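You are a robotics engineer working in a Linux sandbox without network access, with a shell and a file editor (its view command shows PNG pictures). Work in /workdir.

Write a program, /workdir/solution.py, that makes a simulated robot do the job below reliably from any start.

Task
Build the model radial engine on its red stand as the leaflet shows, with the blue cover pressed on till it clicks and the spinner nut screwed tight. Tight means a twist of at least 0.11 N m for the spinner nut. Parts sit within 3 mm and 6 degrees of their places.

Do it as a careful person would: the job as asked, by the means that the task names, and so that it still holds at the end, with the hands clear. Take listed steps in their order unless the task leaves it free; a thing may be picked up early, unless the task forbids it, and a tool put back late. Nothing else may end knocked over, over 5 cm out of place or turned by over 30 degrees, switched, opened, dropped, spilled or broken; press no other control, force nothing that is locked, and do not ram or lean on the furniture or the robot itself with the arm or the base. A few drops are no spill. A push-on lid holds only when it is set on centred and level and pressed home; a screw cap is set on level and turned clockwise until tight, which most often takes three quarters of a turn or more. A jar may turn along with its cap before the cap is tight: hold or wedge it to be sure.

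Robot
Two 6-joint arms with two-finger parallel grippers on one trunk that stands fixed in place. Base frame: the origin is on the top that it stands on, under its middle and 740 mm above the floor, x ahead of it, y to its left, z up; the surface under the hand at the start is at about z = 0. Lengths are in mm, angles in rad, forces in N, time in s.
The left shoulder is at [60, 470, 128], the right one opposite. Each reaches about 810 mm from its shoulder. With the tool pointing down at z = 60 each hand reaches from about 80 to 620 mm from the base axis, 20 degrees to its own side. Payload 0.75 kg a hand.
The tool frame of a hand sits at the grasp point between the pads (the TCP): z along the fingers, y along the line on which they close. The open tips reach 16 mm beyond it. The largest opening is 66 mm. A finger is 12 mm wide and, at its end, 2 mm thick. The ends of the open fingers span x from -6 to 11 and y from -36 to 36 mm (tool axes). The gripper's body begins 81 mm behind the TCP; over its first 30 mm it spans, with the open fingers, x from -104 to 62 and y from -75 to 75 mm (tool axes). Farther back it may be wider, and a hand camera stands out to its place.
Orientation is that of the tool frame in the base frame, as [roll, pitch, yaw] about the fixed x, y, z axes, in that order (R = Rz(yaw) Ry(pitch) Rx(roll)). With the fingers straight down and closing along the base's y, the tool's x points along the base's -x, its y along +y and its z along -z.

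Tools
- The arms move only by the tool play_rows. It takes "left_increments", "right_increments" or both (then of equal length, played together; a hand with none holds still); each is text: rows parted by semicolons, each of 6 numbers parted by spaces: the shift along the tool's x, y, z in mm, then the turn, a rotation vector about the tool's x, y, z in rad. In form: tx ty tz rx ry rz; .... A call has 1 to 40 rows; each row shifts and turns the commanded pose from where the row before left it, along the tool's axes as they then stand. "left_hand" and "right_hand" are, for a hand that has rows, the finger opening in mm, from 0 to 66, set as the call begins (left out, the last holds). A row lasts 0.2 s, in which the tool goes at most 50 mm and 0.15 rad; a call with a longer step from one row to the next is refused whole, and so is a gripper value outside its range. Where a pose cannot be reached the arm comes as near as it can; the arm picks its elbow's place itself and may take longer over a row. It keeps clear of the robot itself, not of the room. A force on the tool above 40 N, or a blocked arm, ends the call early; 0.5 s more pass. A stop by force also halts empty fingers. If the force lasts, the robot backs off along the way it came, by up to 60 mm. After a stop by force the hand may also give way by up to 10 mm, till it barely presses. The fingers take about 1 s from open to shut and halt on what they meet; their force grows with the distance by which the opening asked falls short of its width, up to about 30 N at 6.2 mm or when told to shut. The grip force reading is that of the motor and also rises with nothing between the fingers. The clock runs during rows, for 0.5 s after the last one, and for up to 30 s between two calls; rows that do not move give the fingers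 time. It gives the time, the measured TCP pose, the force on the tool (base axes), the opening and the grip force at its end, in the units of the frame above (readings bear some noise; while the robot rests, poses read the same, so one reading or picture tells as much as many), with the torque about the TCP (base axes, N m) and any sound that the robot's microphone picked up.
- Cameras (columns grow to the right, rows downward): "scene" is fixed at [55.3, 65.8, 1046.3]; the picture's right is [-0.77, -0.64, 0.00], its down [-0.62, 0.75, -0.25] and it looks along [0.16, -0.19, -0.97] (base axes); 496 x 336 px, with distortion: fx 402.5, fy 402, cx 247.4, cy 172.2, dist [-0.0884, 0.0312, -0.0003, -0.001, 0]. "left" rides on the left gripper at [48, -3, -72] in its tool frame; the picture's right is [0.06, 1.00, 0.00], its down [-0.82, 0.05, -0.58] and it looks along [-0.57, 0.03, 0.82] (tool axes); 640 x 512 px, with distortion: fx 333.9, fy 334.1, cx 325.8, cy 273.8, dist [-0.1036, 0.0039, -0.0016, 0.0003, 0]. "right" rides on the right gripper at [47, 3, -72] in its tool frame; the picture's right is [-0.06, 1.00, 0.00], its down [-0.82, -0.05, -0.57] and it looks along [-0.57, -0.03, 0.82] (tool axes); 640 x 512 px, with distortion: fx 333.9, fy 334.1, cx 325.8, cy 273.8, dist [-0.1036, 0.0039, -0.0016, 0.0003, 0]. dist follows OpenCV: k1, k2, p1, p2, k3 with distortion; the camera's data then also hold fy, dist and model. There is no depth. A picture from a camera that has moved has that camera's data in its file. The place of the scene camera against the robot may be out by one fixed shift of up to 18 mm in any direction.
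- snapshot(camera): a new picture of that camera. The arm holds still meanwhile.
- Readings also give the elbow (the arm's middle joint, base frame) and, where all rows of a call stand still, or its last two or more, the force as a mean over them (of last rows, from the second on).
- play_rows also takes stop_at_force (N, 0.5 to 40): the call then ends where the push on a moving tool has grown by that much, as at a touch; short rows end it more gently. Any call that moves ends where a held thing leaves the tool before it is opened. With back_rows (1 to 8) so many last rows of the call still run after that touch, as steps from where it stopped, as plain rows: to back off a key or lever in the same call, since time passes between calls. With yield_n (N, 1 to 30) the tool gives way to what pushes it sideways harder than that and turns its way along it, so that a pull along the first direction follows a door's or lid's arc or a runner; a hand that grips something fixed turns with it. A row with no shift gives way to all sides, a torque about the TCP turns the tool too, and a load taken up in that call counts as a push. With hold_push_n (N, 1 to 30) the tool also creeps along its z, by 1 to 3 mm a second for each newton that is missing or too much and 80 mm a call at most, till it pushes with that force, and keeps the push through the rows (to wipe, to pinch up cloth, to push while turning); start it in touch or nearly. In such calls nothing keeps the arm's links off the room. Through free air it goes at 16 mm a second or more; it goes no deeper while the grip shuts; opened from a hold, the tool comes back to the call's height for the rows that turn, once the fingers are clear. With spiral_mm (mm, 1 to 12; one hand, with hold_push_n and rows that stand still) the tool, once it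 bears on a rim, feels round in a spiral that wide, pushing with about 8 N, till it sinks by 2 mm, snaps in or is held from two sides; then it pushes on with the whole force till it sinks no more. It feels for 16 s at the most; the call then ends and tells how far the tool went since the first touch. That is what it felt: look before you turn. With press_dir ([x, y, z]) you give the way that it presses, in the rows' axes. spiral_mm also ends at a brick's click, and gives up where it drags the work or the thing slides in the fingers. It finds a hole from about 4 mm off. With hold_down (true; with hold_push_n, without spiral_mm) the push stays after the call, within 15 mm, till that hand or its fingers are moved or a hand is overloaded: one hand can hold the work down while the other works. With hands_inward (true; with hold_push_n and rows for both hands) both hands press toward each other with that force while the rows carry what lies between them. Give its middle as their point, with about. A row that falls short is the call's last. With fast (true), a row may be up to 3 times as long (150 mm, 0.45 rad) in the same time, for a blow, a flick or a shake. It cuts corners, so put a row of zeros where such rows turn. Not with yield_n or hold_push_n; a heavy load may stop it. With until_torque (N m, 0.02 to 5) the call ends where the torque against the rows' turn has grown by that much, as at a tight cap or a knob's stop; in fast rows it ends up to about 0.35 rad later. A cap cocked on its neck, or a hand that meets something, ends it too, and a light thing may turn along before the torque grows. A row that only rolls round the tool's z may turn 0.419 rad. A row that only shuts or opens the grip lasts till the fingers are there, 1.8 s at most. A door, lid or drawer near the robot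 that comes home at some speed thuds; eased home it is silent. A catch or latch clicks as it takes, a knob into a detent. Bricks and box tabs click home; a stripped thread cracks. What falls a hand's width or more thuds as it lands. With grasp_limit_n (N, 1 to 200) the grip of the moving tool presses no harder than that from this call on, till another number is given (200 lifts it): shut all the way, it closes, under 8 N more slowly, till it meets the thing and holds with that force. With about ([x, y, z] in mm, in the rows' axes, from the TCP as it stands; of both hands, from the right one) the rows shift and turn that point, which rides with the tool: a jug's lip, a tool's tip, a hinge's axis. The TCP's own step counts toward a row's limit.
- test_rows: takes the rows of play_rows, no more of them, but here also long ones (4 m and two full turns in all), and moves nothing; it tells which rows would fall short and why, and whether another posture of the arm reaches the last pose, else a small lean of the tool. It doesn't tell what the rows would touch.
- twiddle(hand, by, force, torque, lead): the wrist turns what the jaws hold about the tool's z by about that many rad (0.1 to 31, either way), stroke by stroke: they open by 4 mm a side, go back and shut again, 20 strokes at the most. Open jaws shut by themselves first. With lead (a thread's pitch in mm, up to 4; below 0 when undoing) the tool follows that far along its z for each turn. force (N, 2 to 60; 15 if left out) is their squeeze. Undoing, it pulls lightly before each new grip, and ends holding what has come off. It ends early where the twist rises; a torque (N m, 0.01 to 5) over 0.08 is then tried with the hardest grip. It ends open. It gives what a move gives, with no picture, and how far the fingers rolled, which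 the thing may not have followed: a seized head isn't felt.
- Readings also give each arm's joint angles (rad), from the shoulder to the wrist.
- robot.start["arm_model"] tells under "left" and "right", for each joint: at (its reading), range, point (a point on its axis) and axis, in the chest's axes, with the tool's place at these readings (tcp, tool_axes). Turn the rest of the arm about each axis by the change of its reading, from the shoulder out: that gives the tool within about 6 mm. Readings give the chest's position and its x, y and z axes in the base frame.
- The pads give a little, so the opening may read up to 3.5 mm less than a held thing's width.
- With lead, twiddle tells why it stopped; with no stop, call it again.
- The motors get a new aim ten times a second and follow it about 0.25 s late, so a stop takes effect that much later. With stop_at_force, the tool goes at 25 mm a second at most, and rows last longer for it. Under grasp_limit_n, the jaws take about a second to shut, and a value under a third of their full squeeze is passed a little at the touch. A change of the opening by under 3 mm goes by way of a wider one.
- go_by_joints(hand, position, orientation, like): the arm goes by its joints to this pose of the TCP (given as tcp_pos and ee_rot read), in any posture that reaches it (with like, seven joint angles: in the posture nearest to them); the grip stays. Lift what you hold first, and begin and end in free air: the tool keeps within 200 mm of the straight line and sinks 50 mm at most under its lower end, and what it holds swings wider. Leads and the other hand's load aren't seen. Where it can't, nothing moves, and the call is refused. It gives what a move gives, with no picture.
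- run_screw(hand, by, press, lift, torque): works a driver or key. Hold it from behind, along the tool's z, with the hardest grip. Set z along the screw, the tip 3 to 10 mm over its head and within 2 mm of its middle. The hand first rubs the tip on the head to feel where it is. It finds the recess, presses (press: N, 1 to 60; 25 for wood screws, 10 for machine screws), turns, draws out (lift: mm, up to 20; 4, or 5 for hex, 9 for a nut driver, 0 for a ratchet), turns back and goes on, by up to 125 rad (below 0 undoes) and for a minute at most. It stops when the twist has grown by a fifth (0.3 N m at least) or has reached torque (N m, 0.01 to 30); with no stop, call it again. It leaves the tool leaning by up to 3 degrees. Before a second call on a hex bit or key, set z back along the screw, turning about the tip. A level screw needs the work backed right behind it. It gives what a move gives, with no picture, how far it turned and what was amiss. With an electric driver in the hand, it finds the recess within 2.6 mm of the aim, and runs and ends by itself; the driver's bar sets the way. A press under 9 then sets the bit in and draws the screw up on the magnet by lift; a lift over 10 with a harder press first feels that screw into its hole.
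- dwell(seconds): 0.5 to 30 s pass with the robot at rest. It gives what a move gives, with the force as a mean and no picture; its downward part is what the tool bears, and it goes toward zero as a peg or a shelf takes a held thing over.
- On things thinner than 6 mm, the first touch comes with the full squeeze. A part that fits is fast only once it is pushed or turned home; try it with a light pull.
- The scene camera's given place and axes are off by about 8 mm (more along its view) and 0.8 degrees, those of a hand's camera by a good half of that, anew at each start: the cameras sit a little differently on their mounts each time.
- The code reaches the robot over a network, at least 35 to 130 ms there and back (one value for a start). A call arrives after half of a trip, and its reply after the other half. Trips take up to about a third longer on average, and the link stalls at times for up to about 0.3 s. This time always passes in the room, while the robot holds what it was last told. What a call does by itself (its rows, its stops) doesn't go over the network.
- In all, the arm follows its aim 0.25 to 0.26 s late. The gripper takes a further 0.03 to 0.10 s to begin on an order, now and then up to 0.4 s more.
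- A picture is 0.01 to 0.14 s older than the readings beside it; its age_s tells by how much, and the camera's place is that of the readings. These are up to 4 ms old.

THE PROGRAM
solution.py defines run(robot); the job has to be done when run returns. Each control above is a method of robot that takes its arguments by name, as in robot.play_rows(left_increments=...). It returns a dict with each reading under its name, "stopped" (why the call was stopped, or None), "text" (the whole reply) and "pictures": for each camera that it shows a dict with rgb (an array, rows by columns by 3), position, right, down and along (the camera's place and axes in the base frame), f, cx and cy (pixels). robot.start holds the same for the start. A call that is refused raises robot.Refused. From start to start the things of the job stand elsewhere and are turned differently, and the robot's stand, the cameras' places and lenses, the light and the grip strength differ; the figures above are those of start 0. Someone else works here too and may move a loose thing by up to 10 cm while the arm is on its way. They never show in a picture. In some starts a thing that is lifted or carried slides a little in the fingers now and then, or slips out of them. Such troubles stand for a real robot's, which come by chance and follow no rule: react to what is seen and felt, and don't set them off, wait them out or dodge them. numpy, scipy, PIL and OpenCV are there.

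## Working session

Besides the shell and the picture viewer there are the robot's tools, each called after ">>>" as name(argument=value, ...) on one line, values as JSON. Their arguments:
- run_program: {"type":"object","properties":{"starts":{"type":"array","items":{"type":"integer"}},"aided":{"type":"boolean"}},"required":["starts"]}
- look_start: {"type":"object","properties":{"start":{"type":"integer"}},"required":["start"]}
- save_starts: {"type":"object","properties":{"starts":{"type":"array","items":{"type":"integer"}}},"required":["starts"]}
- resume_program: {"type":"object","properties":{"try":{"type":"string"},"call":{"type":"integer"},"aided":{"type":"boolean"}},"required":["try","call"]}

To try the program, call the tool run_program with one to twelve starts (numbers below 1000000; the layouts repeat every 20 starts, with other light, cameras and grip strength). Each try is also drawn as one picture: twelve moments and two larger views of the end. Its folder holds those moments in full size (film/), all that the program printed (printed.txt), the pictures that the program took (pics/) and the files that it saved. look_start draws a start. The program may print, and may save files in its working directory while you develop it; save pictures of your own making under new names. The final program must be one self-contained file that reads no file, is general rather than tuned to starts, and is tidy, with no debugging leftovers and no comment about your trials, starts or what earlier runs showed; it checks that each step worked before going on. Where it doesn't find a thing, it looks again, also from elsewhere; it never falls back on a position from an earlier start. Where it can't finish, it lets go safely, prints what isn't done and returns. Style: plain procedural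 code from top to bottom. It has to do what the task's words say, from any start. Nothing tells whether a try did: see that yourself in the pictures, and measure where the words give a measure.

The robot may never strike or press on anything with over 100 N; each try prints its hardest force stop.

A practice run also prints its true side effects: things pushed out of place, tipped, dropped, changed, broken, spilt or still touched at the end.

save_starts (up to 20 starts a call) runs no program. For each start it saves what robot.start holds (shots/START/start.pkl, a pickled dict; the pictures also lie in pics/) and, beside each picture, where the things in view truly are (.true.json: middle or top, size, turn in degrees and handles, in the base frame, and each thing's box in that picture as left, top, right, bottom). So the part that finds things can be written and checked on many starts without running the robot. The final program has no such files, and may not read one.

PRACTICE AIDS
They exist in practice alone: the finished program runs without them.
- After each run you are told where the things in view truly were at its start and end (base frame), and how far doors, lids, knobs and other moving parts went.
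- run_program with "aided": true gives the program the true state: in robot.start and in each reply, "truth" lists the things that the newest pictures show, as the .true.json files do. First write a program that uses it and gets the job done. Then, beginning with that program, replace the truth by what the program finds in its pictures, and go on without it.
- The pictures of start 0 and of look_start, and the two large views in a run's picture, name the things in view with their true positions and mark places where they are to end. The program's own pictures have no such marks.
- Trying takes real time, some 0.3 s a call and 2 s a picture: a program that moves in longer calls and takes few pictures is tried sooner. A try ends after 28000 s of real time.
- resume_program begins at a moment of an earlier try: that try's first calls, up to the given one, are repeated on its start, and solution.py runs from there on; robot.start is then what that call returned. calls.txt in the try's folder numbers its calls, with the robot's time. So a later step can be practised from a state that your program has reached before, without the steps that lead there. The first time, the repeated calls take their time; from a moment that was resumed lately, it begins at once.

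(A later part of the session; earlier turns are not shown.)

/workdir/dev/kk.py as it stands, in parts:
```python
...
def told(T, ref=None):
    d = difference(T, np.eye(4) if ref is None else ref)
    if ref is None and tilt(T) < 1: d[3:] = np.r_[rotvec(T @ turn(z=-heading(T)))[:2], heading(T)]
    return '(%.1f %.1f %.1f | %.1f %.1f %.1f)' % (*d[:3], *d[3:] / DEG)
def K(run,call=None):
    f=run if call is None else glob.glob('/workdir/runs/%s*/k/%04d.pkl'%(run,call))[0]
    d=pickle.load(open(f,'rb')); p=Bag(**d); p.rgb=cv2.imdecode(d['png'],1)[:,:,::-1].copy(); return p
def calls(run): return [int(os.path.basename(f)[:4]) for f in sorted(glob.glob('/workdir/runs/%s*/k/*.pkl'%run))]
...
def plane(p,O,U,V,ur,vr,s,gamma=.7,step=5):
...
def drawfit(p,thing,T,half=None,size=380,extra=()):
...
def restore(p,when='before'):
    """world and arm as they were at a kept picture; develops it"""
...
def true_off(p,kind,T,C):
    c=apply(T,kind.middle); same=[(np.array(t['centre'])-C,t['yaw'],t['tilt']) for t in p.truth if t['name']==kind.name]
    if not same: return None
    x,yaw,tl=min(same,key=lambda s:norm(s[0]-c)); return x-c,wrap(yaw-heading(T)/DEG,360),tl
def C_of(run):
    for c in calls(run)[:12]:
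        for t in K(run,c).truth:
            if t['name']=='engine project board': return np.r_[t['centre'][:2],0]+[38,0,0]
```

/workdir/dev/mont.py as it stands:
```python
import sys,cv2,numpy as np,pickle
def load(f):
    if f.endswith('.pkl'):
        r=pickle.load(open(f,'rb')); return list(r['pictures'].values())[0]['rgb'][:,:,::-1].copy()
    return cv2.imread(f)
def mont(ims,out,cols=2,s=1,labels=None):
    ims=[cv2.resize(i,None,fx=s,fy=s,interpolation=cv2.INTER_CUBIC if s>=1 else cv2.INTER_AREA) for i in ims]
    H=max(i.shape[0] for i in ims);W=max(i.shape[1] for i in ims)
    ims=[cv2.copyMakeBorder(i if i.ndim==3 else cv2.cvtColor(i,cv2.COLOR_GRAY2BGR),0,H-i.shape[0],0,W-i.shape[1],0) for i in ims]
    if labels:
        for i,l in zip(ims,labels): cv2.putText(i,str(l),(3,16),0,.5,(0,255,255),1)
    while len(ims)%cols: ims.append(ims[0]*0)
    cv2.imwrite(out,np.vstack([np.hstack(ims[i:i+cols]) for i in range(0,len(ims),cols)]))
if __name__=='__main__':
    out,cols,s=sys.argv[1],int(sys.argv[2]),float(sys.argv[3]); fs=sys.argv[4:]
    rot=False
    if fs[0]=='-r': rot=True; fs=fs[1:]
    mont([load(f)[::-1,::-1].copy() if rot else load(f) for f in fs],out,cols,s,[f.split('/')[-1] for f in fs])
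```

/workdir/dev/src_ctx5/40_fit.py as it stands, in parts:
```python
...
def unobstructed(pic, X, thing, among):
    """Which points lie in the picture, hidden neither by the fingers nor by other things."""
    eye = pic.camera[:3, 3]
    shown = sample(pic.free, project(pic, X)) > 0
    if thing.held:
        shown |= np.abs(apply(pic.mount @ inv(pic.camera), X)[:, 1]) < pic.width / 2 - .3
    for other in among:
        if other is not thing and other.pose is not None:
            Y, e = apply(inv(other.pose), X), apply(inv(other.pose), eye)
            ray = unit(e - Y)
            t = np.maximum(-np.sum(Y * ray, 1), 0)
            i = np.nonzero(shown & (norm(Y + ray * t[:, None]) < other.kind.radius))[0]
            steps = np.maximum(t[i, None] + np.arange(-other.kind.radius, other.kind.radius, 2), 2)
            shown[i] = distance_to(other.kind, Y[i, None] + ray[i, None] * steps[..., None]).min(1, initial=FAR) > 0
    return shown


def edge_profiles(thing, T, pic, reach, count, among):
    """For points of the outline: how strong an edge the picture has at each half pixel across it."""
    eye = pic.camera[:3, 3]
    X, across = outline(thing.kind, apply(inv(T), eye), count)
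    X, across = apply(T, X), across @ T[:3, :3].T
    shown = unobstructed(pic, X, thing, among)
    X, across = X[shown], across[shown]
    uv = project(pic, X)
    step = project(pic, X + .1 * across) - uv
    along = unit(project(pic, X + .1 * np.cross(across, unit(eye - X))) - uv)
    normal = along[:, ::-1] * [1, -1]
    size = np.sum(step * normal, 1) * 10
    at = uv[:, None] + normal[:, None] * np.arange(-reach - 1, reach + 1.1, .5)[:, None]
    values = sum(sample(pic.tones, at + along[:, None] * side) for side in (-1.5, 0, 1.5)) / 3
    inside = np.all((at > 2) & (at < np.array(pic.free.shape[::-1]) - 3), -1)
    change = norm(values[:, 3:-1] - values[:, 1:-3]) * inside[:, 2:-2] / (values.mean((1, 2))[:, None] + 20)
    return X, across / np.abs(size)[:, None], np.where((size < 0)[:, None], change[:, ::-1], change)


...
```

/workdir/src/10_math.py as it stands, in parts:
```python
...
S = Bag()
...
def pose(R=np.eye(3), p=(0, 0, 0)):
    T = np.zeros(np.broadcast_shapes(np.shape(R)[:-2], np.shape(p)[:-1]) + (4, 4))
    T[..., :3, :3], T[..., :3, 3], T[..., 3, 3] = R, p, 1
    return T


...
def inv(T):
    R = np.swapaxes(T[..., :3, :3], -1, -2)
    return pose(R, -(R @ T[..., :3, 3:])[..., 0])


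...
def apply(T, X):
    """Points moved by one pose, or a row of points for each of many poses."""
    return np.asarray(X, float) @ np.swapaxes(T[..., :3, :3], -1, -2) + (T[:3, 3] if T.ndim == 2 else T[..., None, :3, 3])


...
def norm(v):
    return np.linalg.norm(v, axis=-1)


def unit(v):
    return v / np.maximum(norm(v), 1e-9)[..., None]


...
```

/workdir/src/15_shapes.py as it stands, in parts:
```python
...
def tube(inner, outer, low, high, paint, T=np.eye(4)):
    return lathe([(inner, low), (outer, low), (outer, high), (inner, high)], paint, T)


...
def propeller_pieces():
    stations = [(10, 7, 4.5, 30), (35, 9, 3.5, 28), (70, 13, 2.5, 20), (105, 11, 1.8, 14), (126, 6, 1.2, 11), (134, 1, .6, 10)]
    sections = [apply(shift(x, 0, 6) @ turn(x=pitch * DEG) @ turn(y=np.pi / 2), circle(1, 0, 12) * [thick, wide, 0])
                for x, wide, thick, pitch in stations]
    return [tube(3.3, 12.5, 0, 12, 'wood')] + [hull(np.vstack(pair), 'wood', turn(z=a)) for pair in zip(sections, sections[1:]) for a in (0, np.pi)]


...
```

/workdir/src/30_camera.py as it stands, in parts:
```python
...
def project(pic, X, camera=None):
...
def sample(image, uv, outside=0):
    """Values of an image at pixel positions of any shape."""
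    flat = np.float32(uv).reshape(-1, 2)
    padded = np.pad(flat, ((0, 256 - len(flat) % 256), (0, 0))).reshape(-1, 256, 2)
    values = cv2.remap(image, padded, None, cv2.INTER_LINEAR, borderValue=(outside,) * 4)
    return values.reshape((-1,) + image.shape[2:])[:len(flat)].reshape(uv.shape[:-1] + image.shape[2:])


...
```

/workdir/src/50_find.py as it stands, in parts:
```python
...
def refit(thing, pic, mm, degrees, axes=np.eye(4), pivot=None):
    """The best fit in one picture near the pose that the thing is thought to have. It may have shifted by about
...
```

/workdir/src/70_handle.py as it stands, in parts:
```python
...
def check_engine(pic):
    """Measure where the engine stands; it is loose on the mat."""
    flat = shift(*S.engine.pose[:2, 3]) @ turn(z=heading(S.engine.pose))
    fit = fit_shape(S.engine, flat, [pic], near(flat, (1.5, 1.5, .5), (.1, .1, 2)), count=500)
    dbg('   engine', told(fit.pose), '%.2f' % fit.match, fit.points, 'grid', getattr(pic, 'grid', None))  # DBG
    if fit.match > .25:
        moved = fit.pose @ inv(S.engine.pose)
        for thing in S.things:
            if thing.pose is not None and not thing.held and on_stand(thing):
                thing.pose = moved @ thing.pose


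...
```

View /workdir/v/a.png

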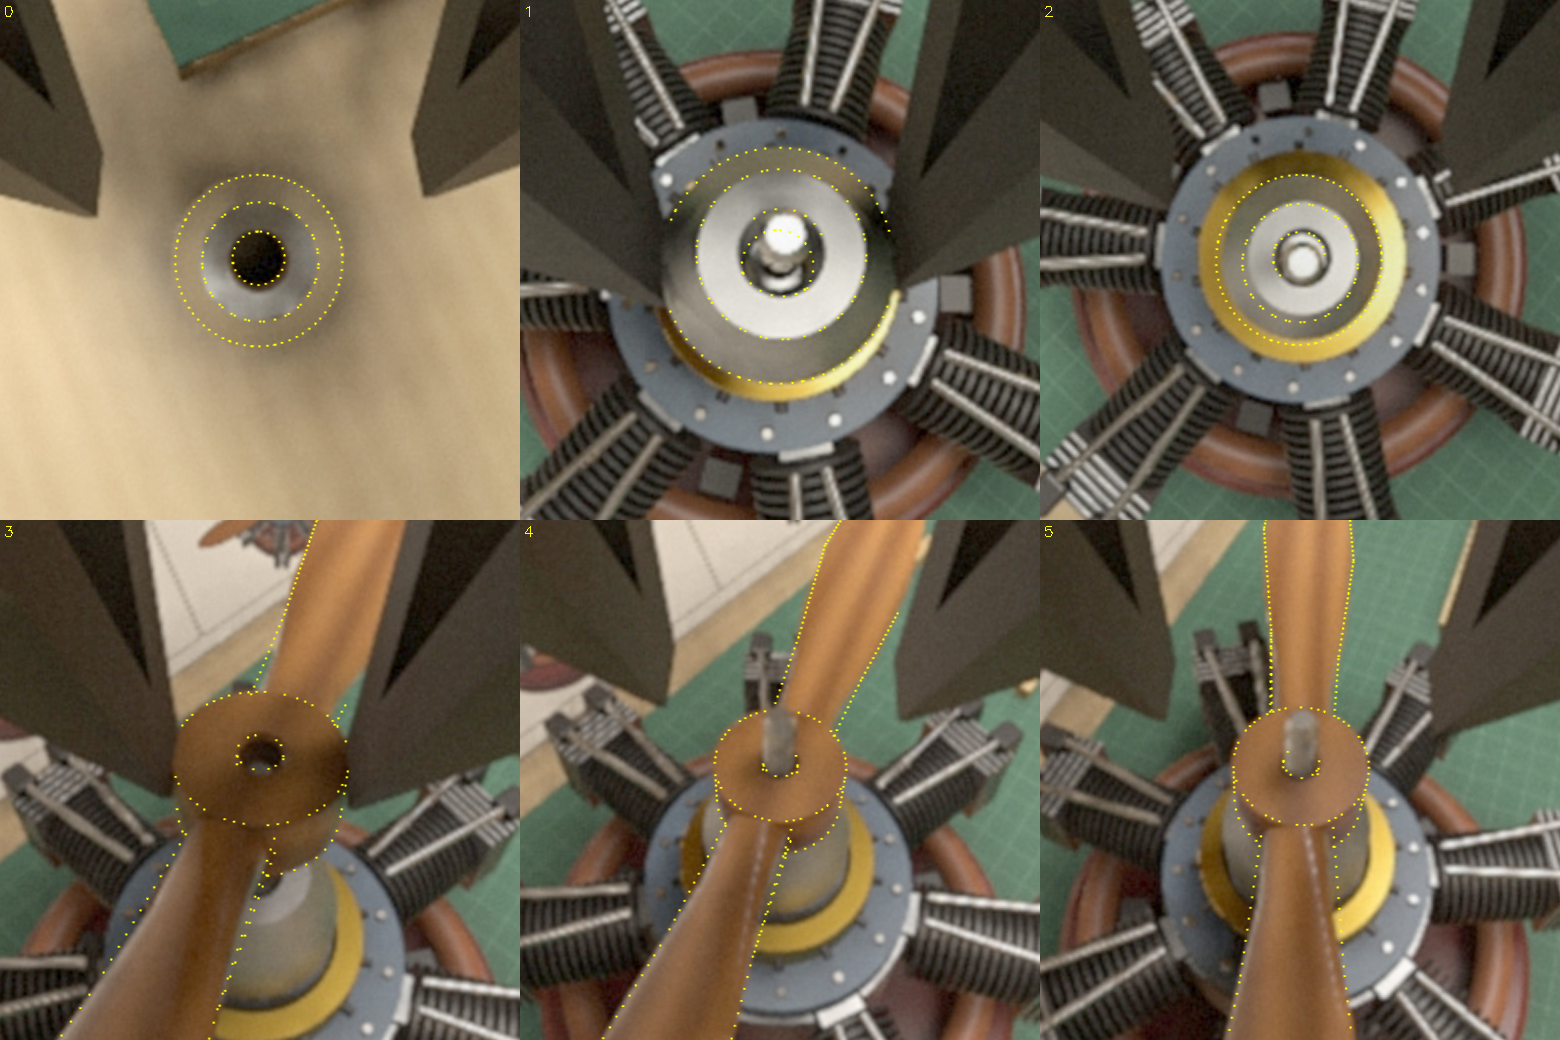

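```bash
cd /workdir; python3 - <<'E'
f='src/70_handle.py'; s=open(f).read()
s=s.replace('''        moved = fit.pose @ inv(S.engine.pose)
        for thing in S.things:
''','''        moved, S.engine.pose = fit.pose @ inv(S.engine.pose), fit.pose
        for thing in S.things[1:]:
''')
open(f,'w').write(s)
f='src/40_fit.py'; s=open(f).read()
s=s.replace('''    shown = sample(pic.free, project(pic, X)) > 0
    if thing.held:
        shown |= np.abs(apply(pic.mount @ inv(pic.camera), X)[:, 1]) < pic.width / 2 - .3
''','''    shown = sample(pic.free, project(pic, X)) > 0
    if thing.held:
        in_picture = sample(pic.names + 1, project(pic, X)) > 0
        shown |= in_picture & (np.abs(apply(pic.mount @ inv(pic.camera), X)[:, 1]) < pic.width / 2 - .3)
''')
s=s.replace("    return X, across / np.abs(size)[:, None],","    return X, across / np.maximum(np.abs(size), .01)[:, None],")
open(f,'w').write(s)
E
cat > /tmp/h.py <<'E'
exec(open('/workdir/dev/kk.py').read())
p=K('017_start43',481); print(np.linalg.svd(p.after[0]['pose'][:3,:3])[1])
ims=[]
for run,c in (('017_start43',478),('017_start43',481)):
    p=K(run,c); arm=restore(p,'after'); T=S.parts['propeller'][0].pose
    print(told(T), apply(inv(T),p.camera[:3,3]))
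    ims.append(plane(p,[0.3,0.5,114],T[:3,0],T[:3,1],(-75,135),(-22,22),7))
# propeller on its peg seen in surveys
best=[]
for run in ('017_start48','013_start41'):
  for c in calls(run)[:30]:
    p=K(run,c); e=p.camera[:3,3]-[-142,48,24]; uv=project(p,np.array([[-142,48+s,24.] for s in (-60,0,130)]))
    if np.all((uv>20)&(uv<[620,330])): best.append((unit(e)[2]/norm(e),run,c))
for _,run,c in sorted(best)[-2:]:
    p=K(run,c); print(run,c,p.camera[:3,3]-[-142,48,24]); ims.append(plane(p,[-142,48,24],[0,1,0],[-1,0,0],(-75,135),(-22,22),7))
cv2.imwrite('/workdir/v/a.png',np.vstack(ims))
E
./py /tmp/h.py
```

```text
[1.   1.   0.99]
(-0.2 1.4 110.1 | 1.6 -0.4 -70.2) [-70.5  -21.21 119.5 ]
(0.2 2.9 112.0 | 2.5 -1.2 -70.3) [-67.33   4.18 117.25]
017_start48 8 [ 49.69  20.04 290.12]
017_start48 23 [-26.03  33.6  268.76]
```

View /workdir/v/a.png

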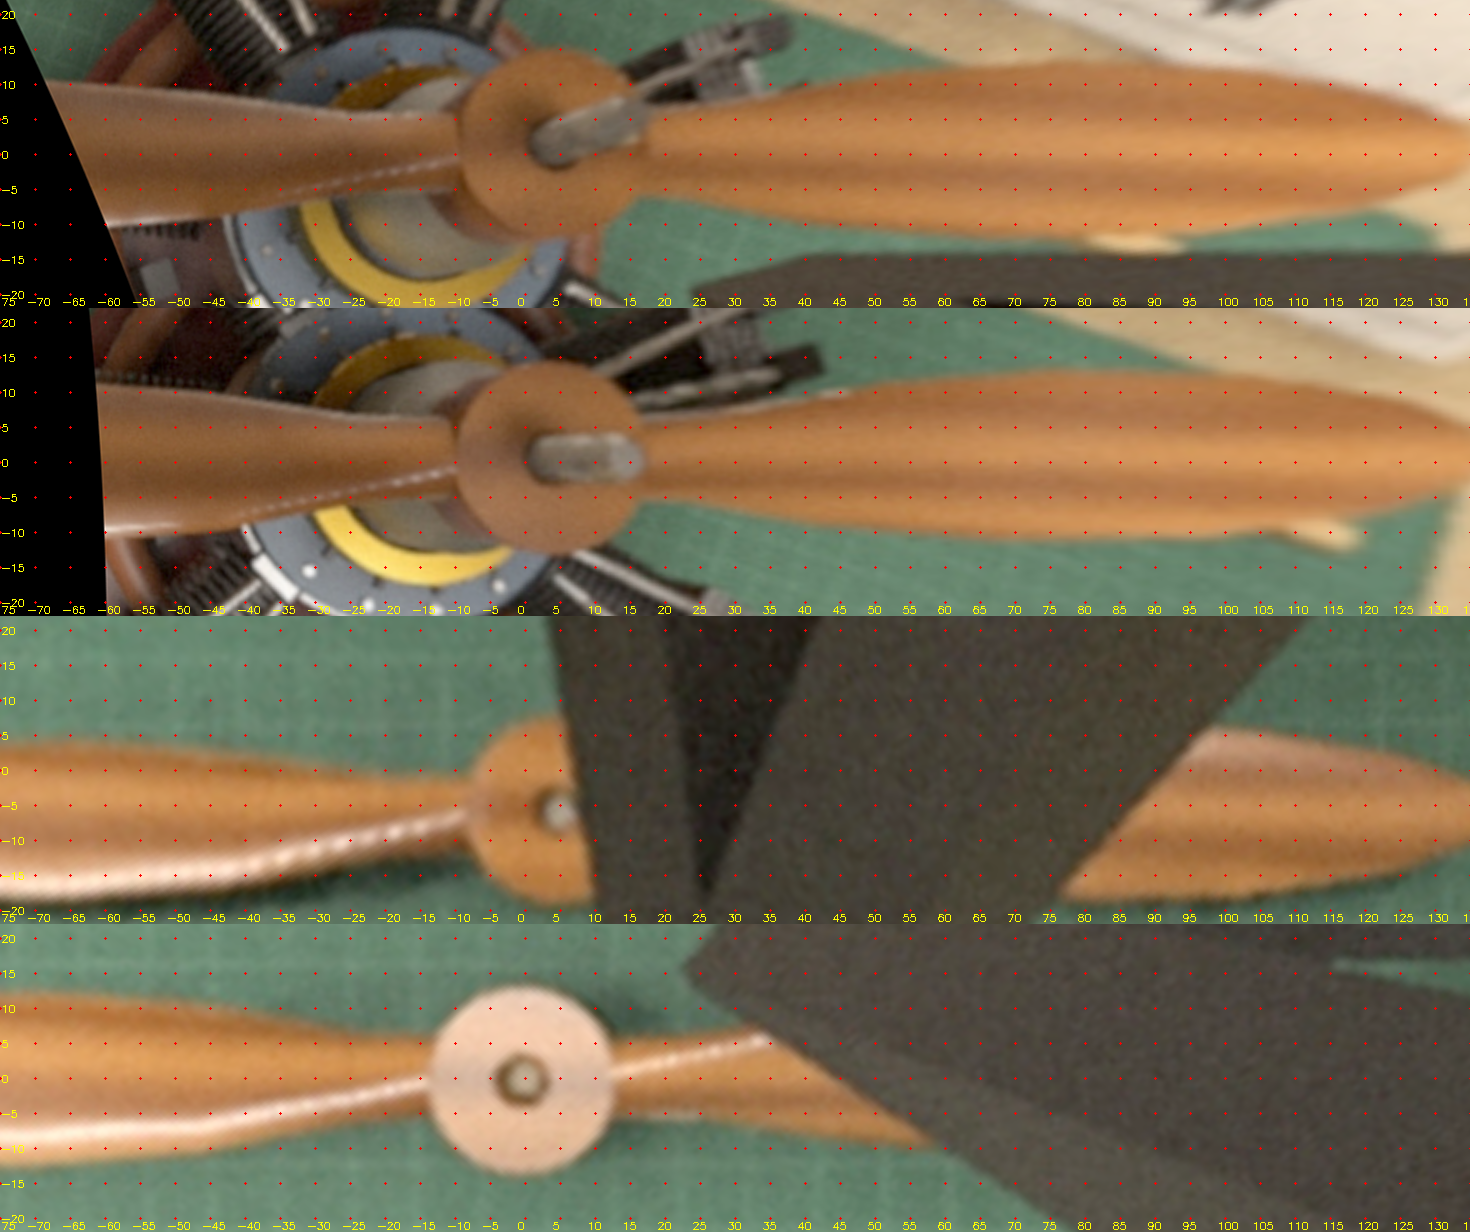

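```bash
cd /workdir; python3 - <<'E'
f='src/15_shapes.py'; s=open(f).read()
s=s.replace("    stations = [(10, 7, 4.5, 30), (35, 9, 3.5, 28), (70, 13, 2.5, 20), (105, 11, 1.8, 14), (126, 6, 1.2, 11), (134, 1, .6, 10)]",
"    stations = [(10, 5.6, 4.8, 35), (22, 6.3, 4.3, 35), (36, 9.2, 3.4, 30), (52, 11.6, 2.8, 24), (72, 12.8, 2.3, 19),\n                (98, 11.6, 1.8, 14), (115, 8.9, 1.5, 12), (127, 5.5, 1.1, 11), (135, 1, .5, 10)]")
s=s.replace("tube(3.3, 12.5, 0, 12, 'wood')","tube(3.6, 12.9, 0, 12, 'wood')")
open(f,'w').write(s)
E
cat > /tmp/h.py <<'E'
exec(open('/workdir/dev/kk.py').read())
ims=[]; run='017_start43'; C=C_of(run)
def orth(T):
    u,_,vt=np.linalg.svd(T[:3,:3]); return pose(u@vt,T[:3,3])
for c in (453,460,464,471,478,481):
    p=K(run,c); arm=restore(p,'after'); th=S.parts['propeller'][0]
    for t in S.things:
        if t.pose is not None: t.pose=orth(t.pose)
    f=refit(th,p,(3,3,3),(4,4,4)); print(c,told(f.pose),'%.2f %.2f'%(f.match,f.colour),true_off(p,th.kind,f.pose,C),told(S.engine.pose))
    ims.append(drawfit(p,th,f.pose,half=170,size=520))
mont(ims,'/workdir/v/a.png',3,1,list(range(6)))
E
./py /tmp/h.py
```

```text
453 (-183.1 165.1 8.6 | -0.3 -37.6 89.0) 0.58 0.85 (array([ 0.73, -0.1 , -0.4 ]), np.float64(179.95093260268163), 37) (1.1 0.6 1.0 | 0.1 -0.0 -0.2)
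460 (-183.0 164.5 43.4 | -1.0 -36.2 86.2) 0.50 0.78 (array([ 0.56, -0.64, -0.28]), np.float64(179.79500507196383), 36) (1.1 0.6 1.0 | 0.1 -0.0 -0.2)
464 (1.7 -0.6 141.2 | 1.1 -1.2 -69.2) 0.56 0.66 (array([-0.6 , -0.24, -0.23]), np.float64(-179.84359366126307), 2) (0.1 0.3 0.2 | -0.0 0.1 -0.3)
471 (1.0 0.1 126.8 | 2.7 0.4 -69.3) 0.55 0.66 (array([-1.04,  0.21, -0.75]), np.float64(-179.74211427990952), 3) (-0.1 -0.6 -0.0 | -0.0 -0.0 -1.4)
478 (1.0 -0.1 107.3 | 0.9 -0.5 -70.4) 0.59 0.82 (array([ 0.03,  0.2 , -0.27]), np.float64(-179.62125921584266), 1) (0.0 0.7 0.5 | 0.0 0.0 0.1)
481 (0.9 1.7 109.8 | 1.8 -1.2 -70.4) 0.55 0.81 (array([ 0.28, -1.52, -2.79]), np.float64(-179.5814936469967), 1) (-0.2 0.9 0.5 | 0.0 0.1 -0.2)
```

View /workdir/v/a.png

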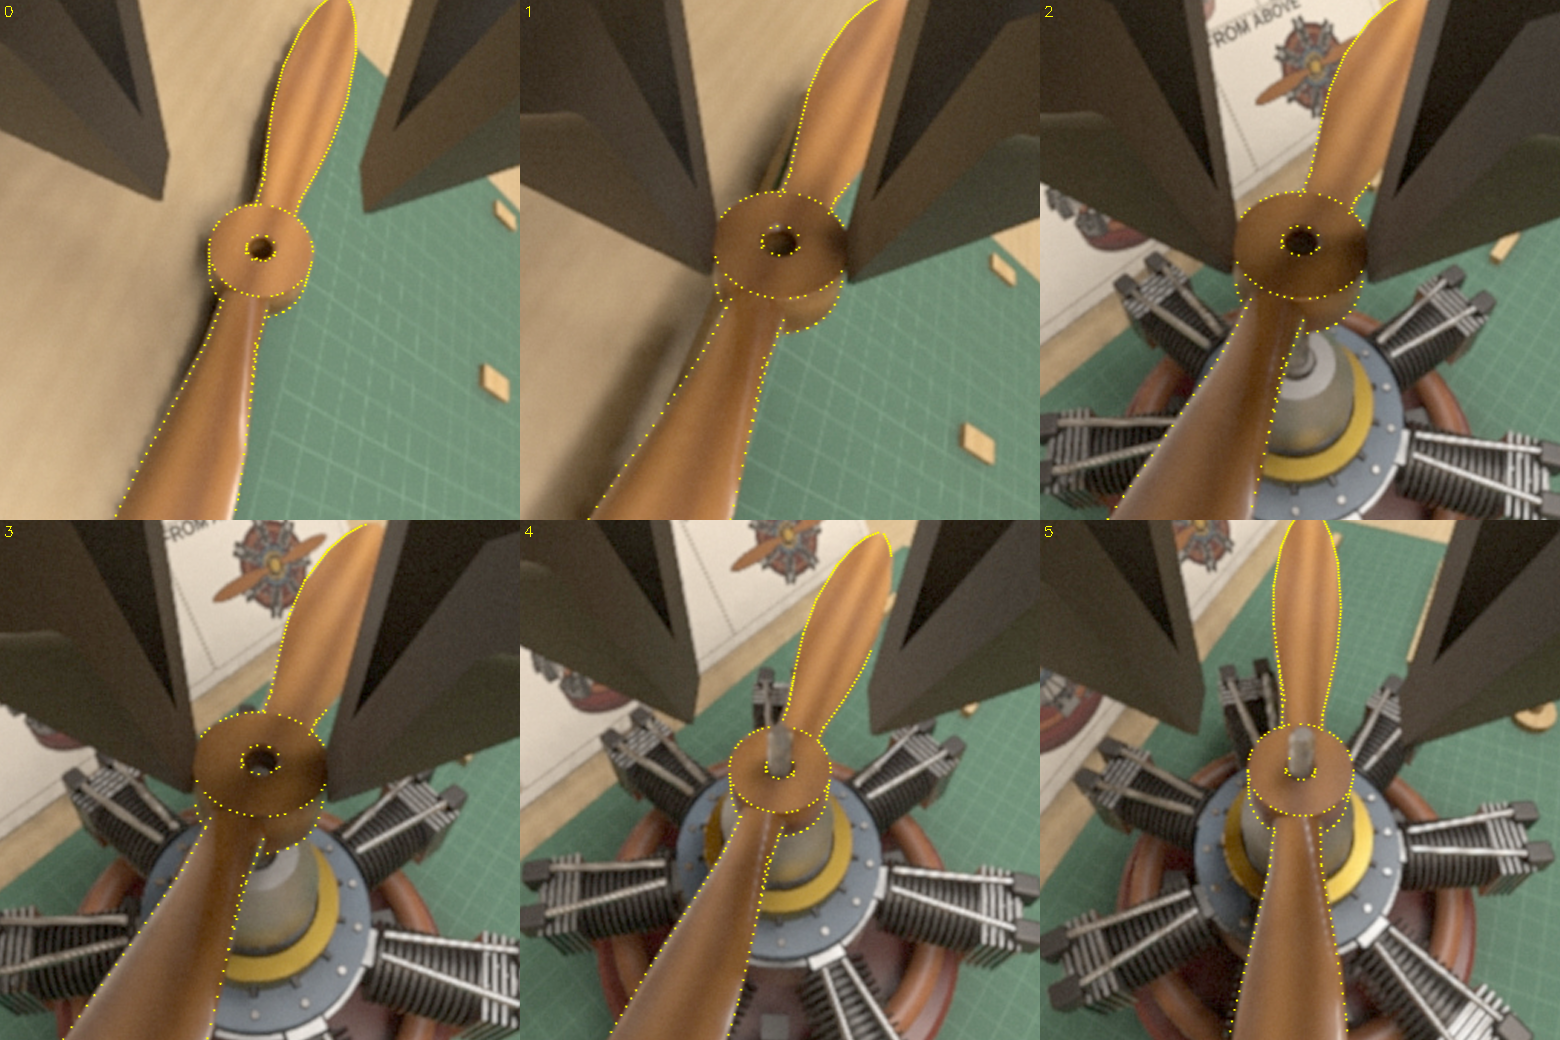

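```bash
cd /workdir; cat build.sh; wc -l src/*; ls dev runs
```

```text
#!/bin/bash
# build.sh main.py ... -> debug build with those files; build.sh final -> clean build
cd /workdir/src
if [ "$1" = final ]; then cat [0-9]*.py | grep -v '# DBG' > ../solution.py
else cat [0-9]*.py dbg.py "$@" > ../solution.py; fi
python3 -m py_compile ../solution.py && wc -l ../solution.py
  153 src/10_math.py
  183 src/15_shapes.py
  212 src/20_motion.py
  106 src/25_world.py
  182 src/30_camera.py
   96 src/40_fit.py
  206 src/50_find.py
  188 src/55_survey.py
  199 src/60_plan.py
  237 src/70_handle.py
  131 src/75_nut.py
   35 src/80_start.py
   29 src/90_run.py
   65 src/dbg.py
 2022 total
dev:
base0.py
cal4.py
data.py
dims.py
fitkin.py
geo.py
h.py
kin.py
kin12.pkl
kin3.pkl
kk.py
models.pkl
mont.py
pics4.pkl
poses.pkl
recal.py
resid.py
sight.pkl
src_ctx4
src_ctx5
testfind.py
testplan.py
truthfit.py
x1.py
x2.py
x3.py
x4.py
x5.py
xc.py
zoom.py

runs:
002_start4
003_start6
004_start16
005_start12
005_start3
006_start14
007_start16
008_start16
009_start16
010_start20
010_start23
011_start21
011_start22
011_start24
011_start25
011_start29
011_start32
011_start33
011_start35
011_start36
011_start38
012_start16
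013_start41
013_start52
013_start56
014_start41
015_start41
016_start41
017_start43
017_start48
017_start60
```

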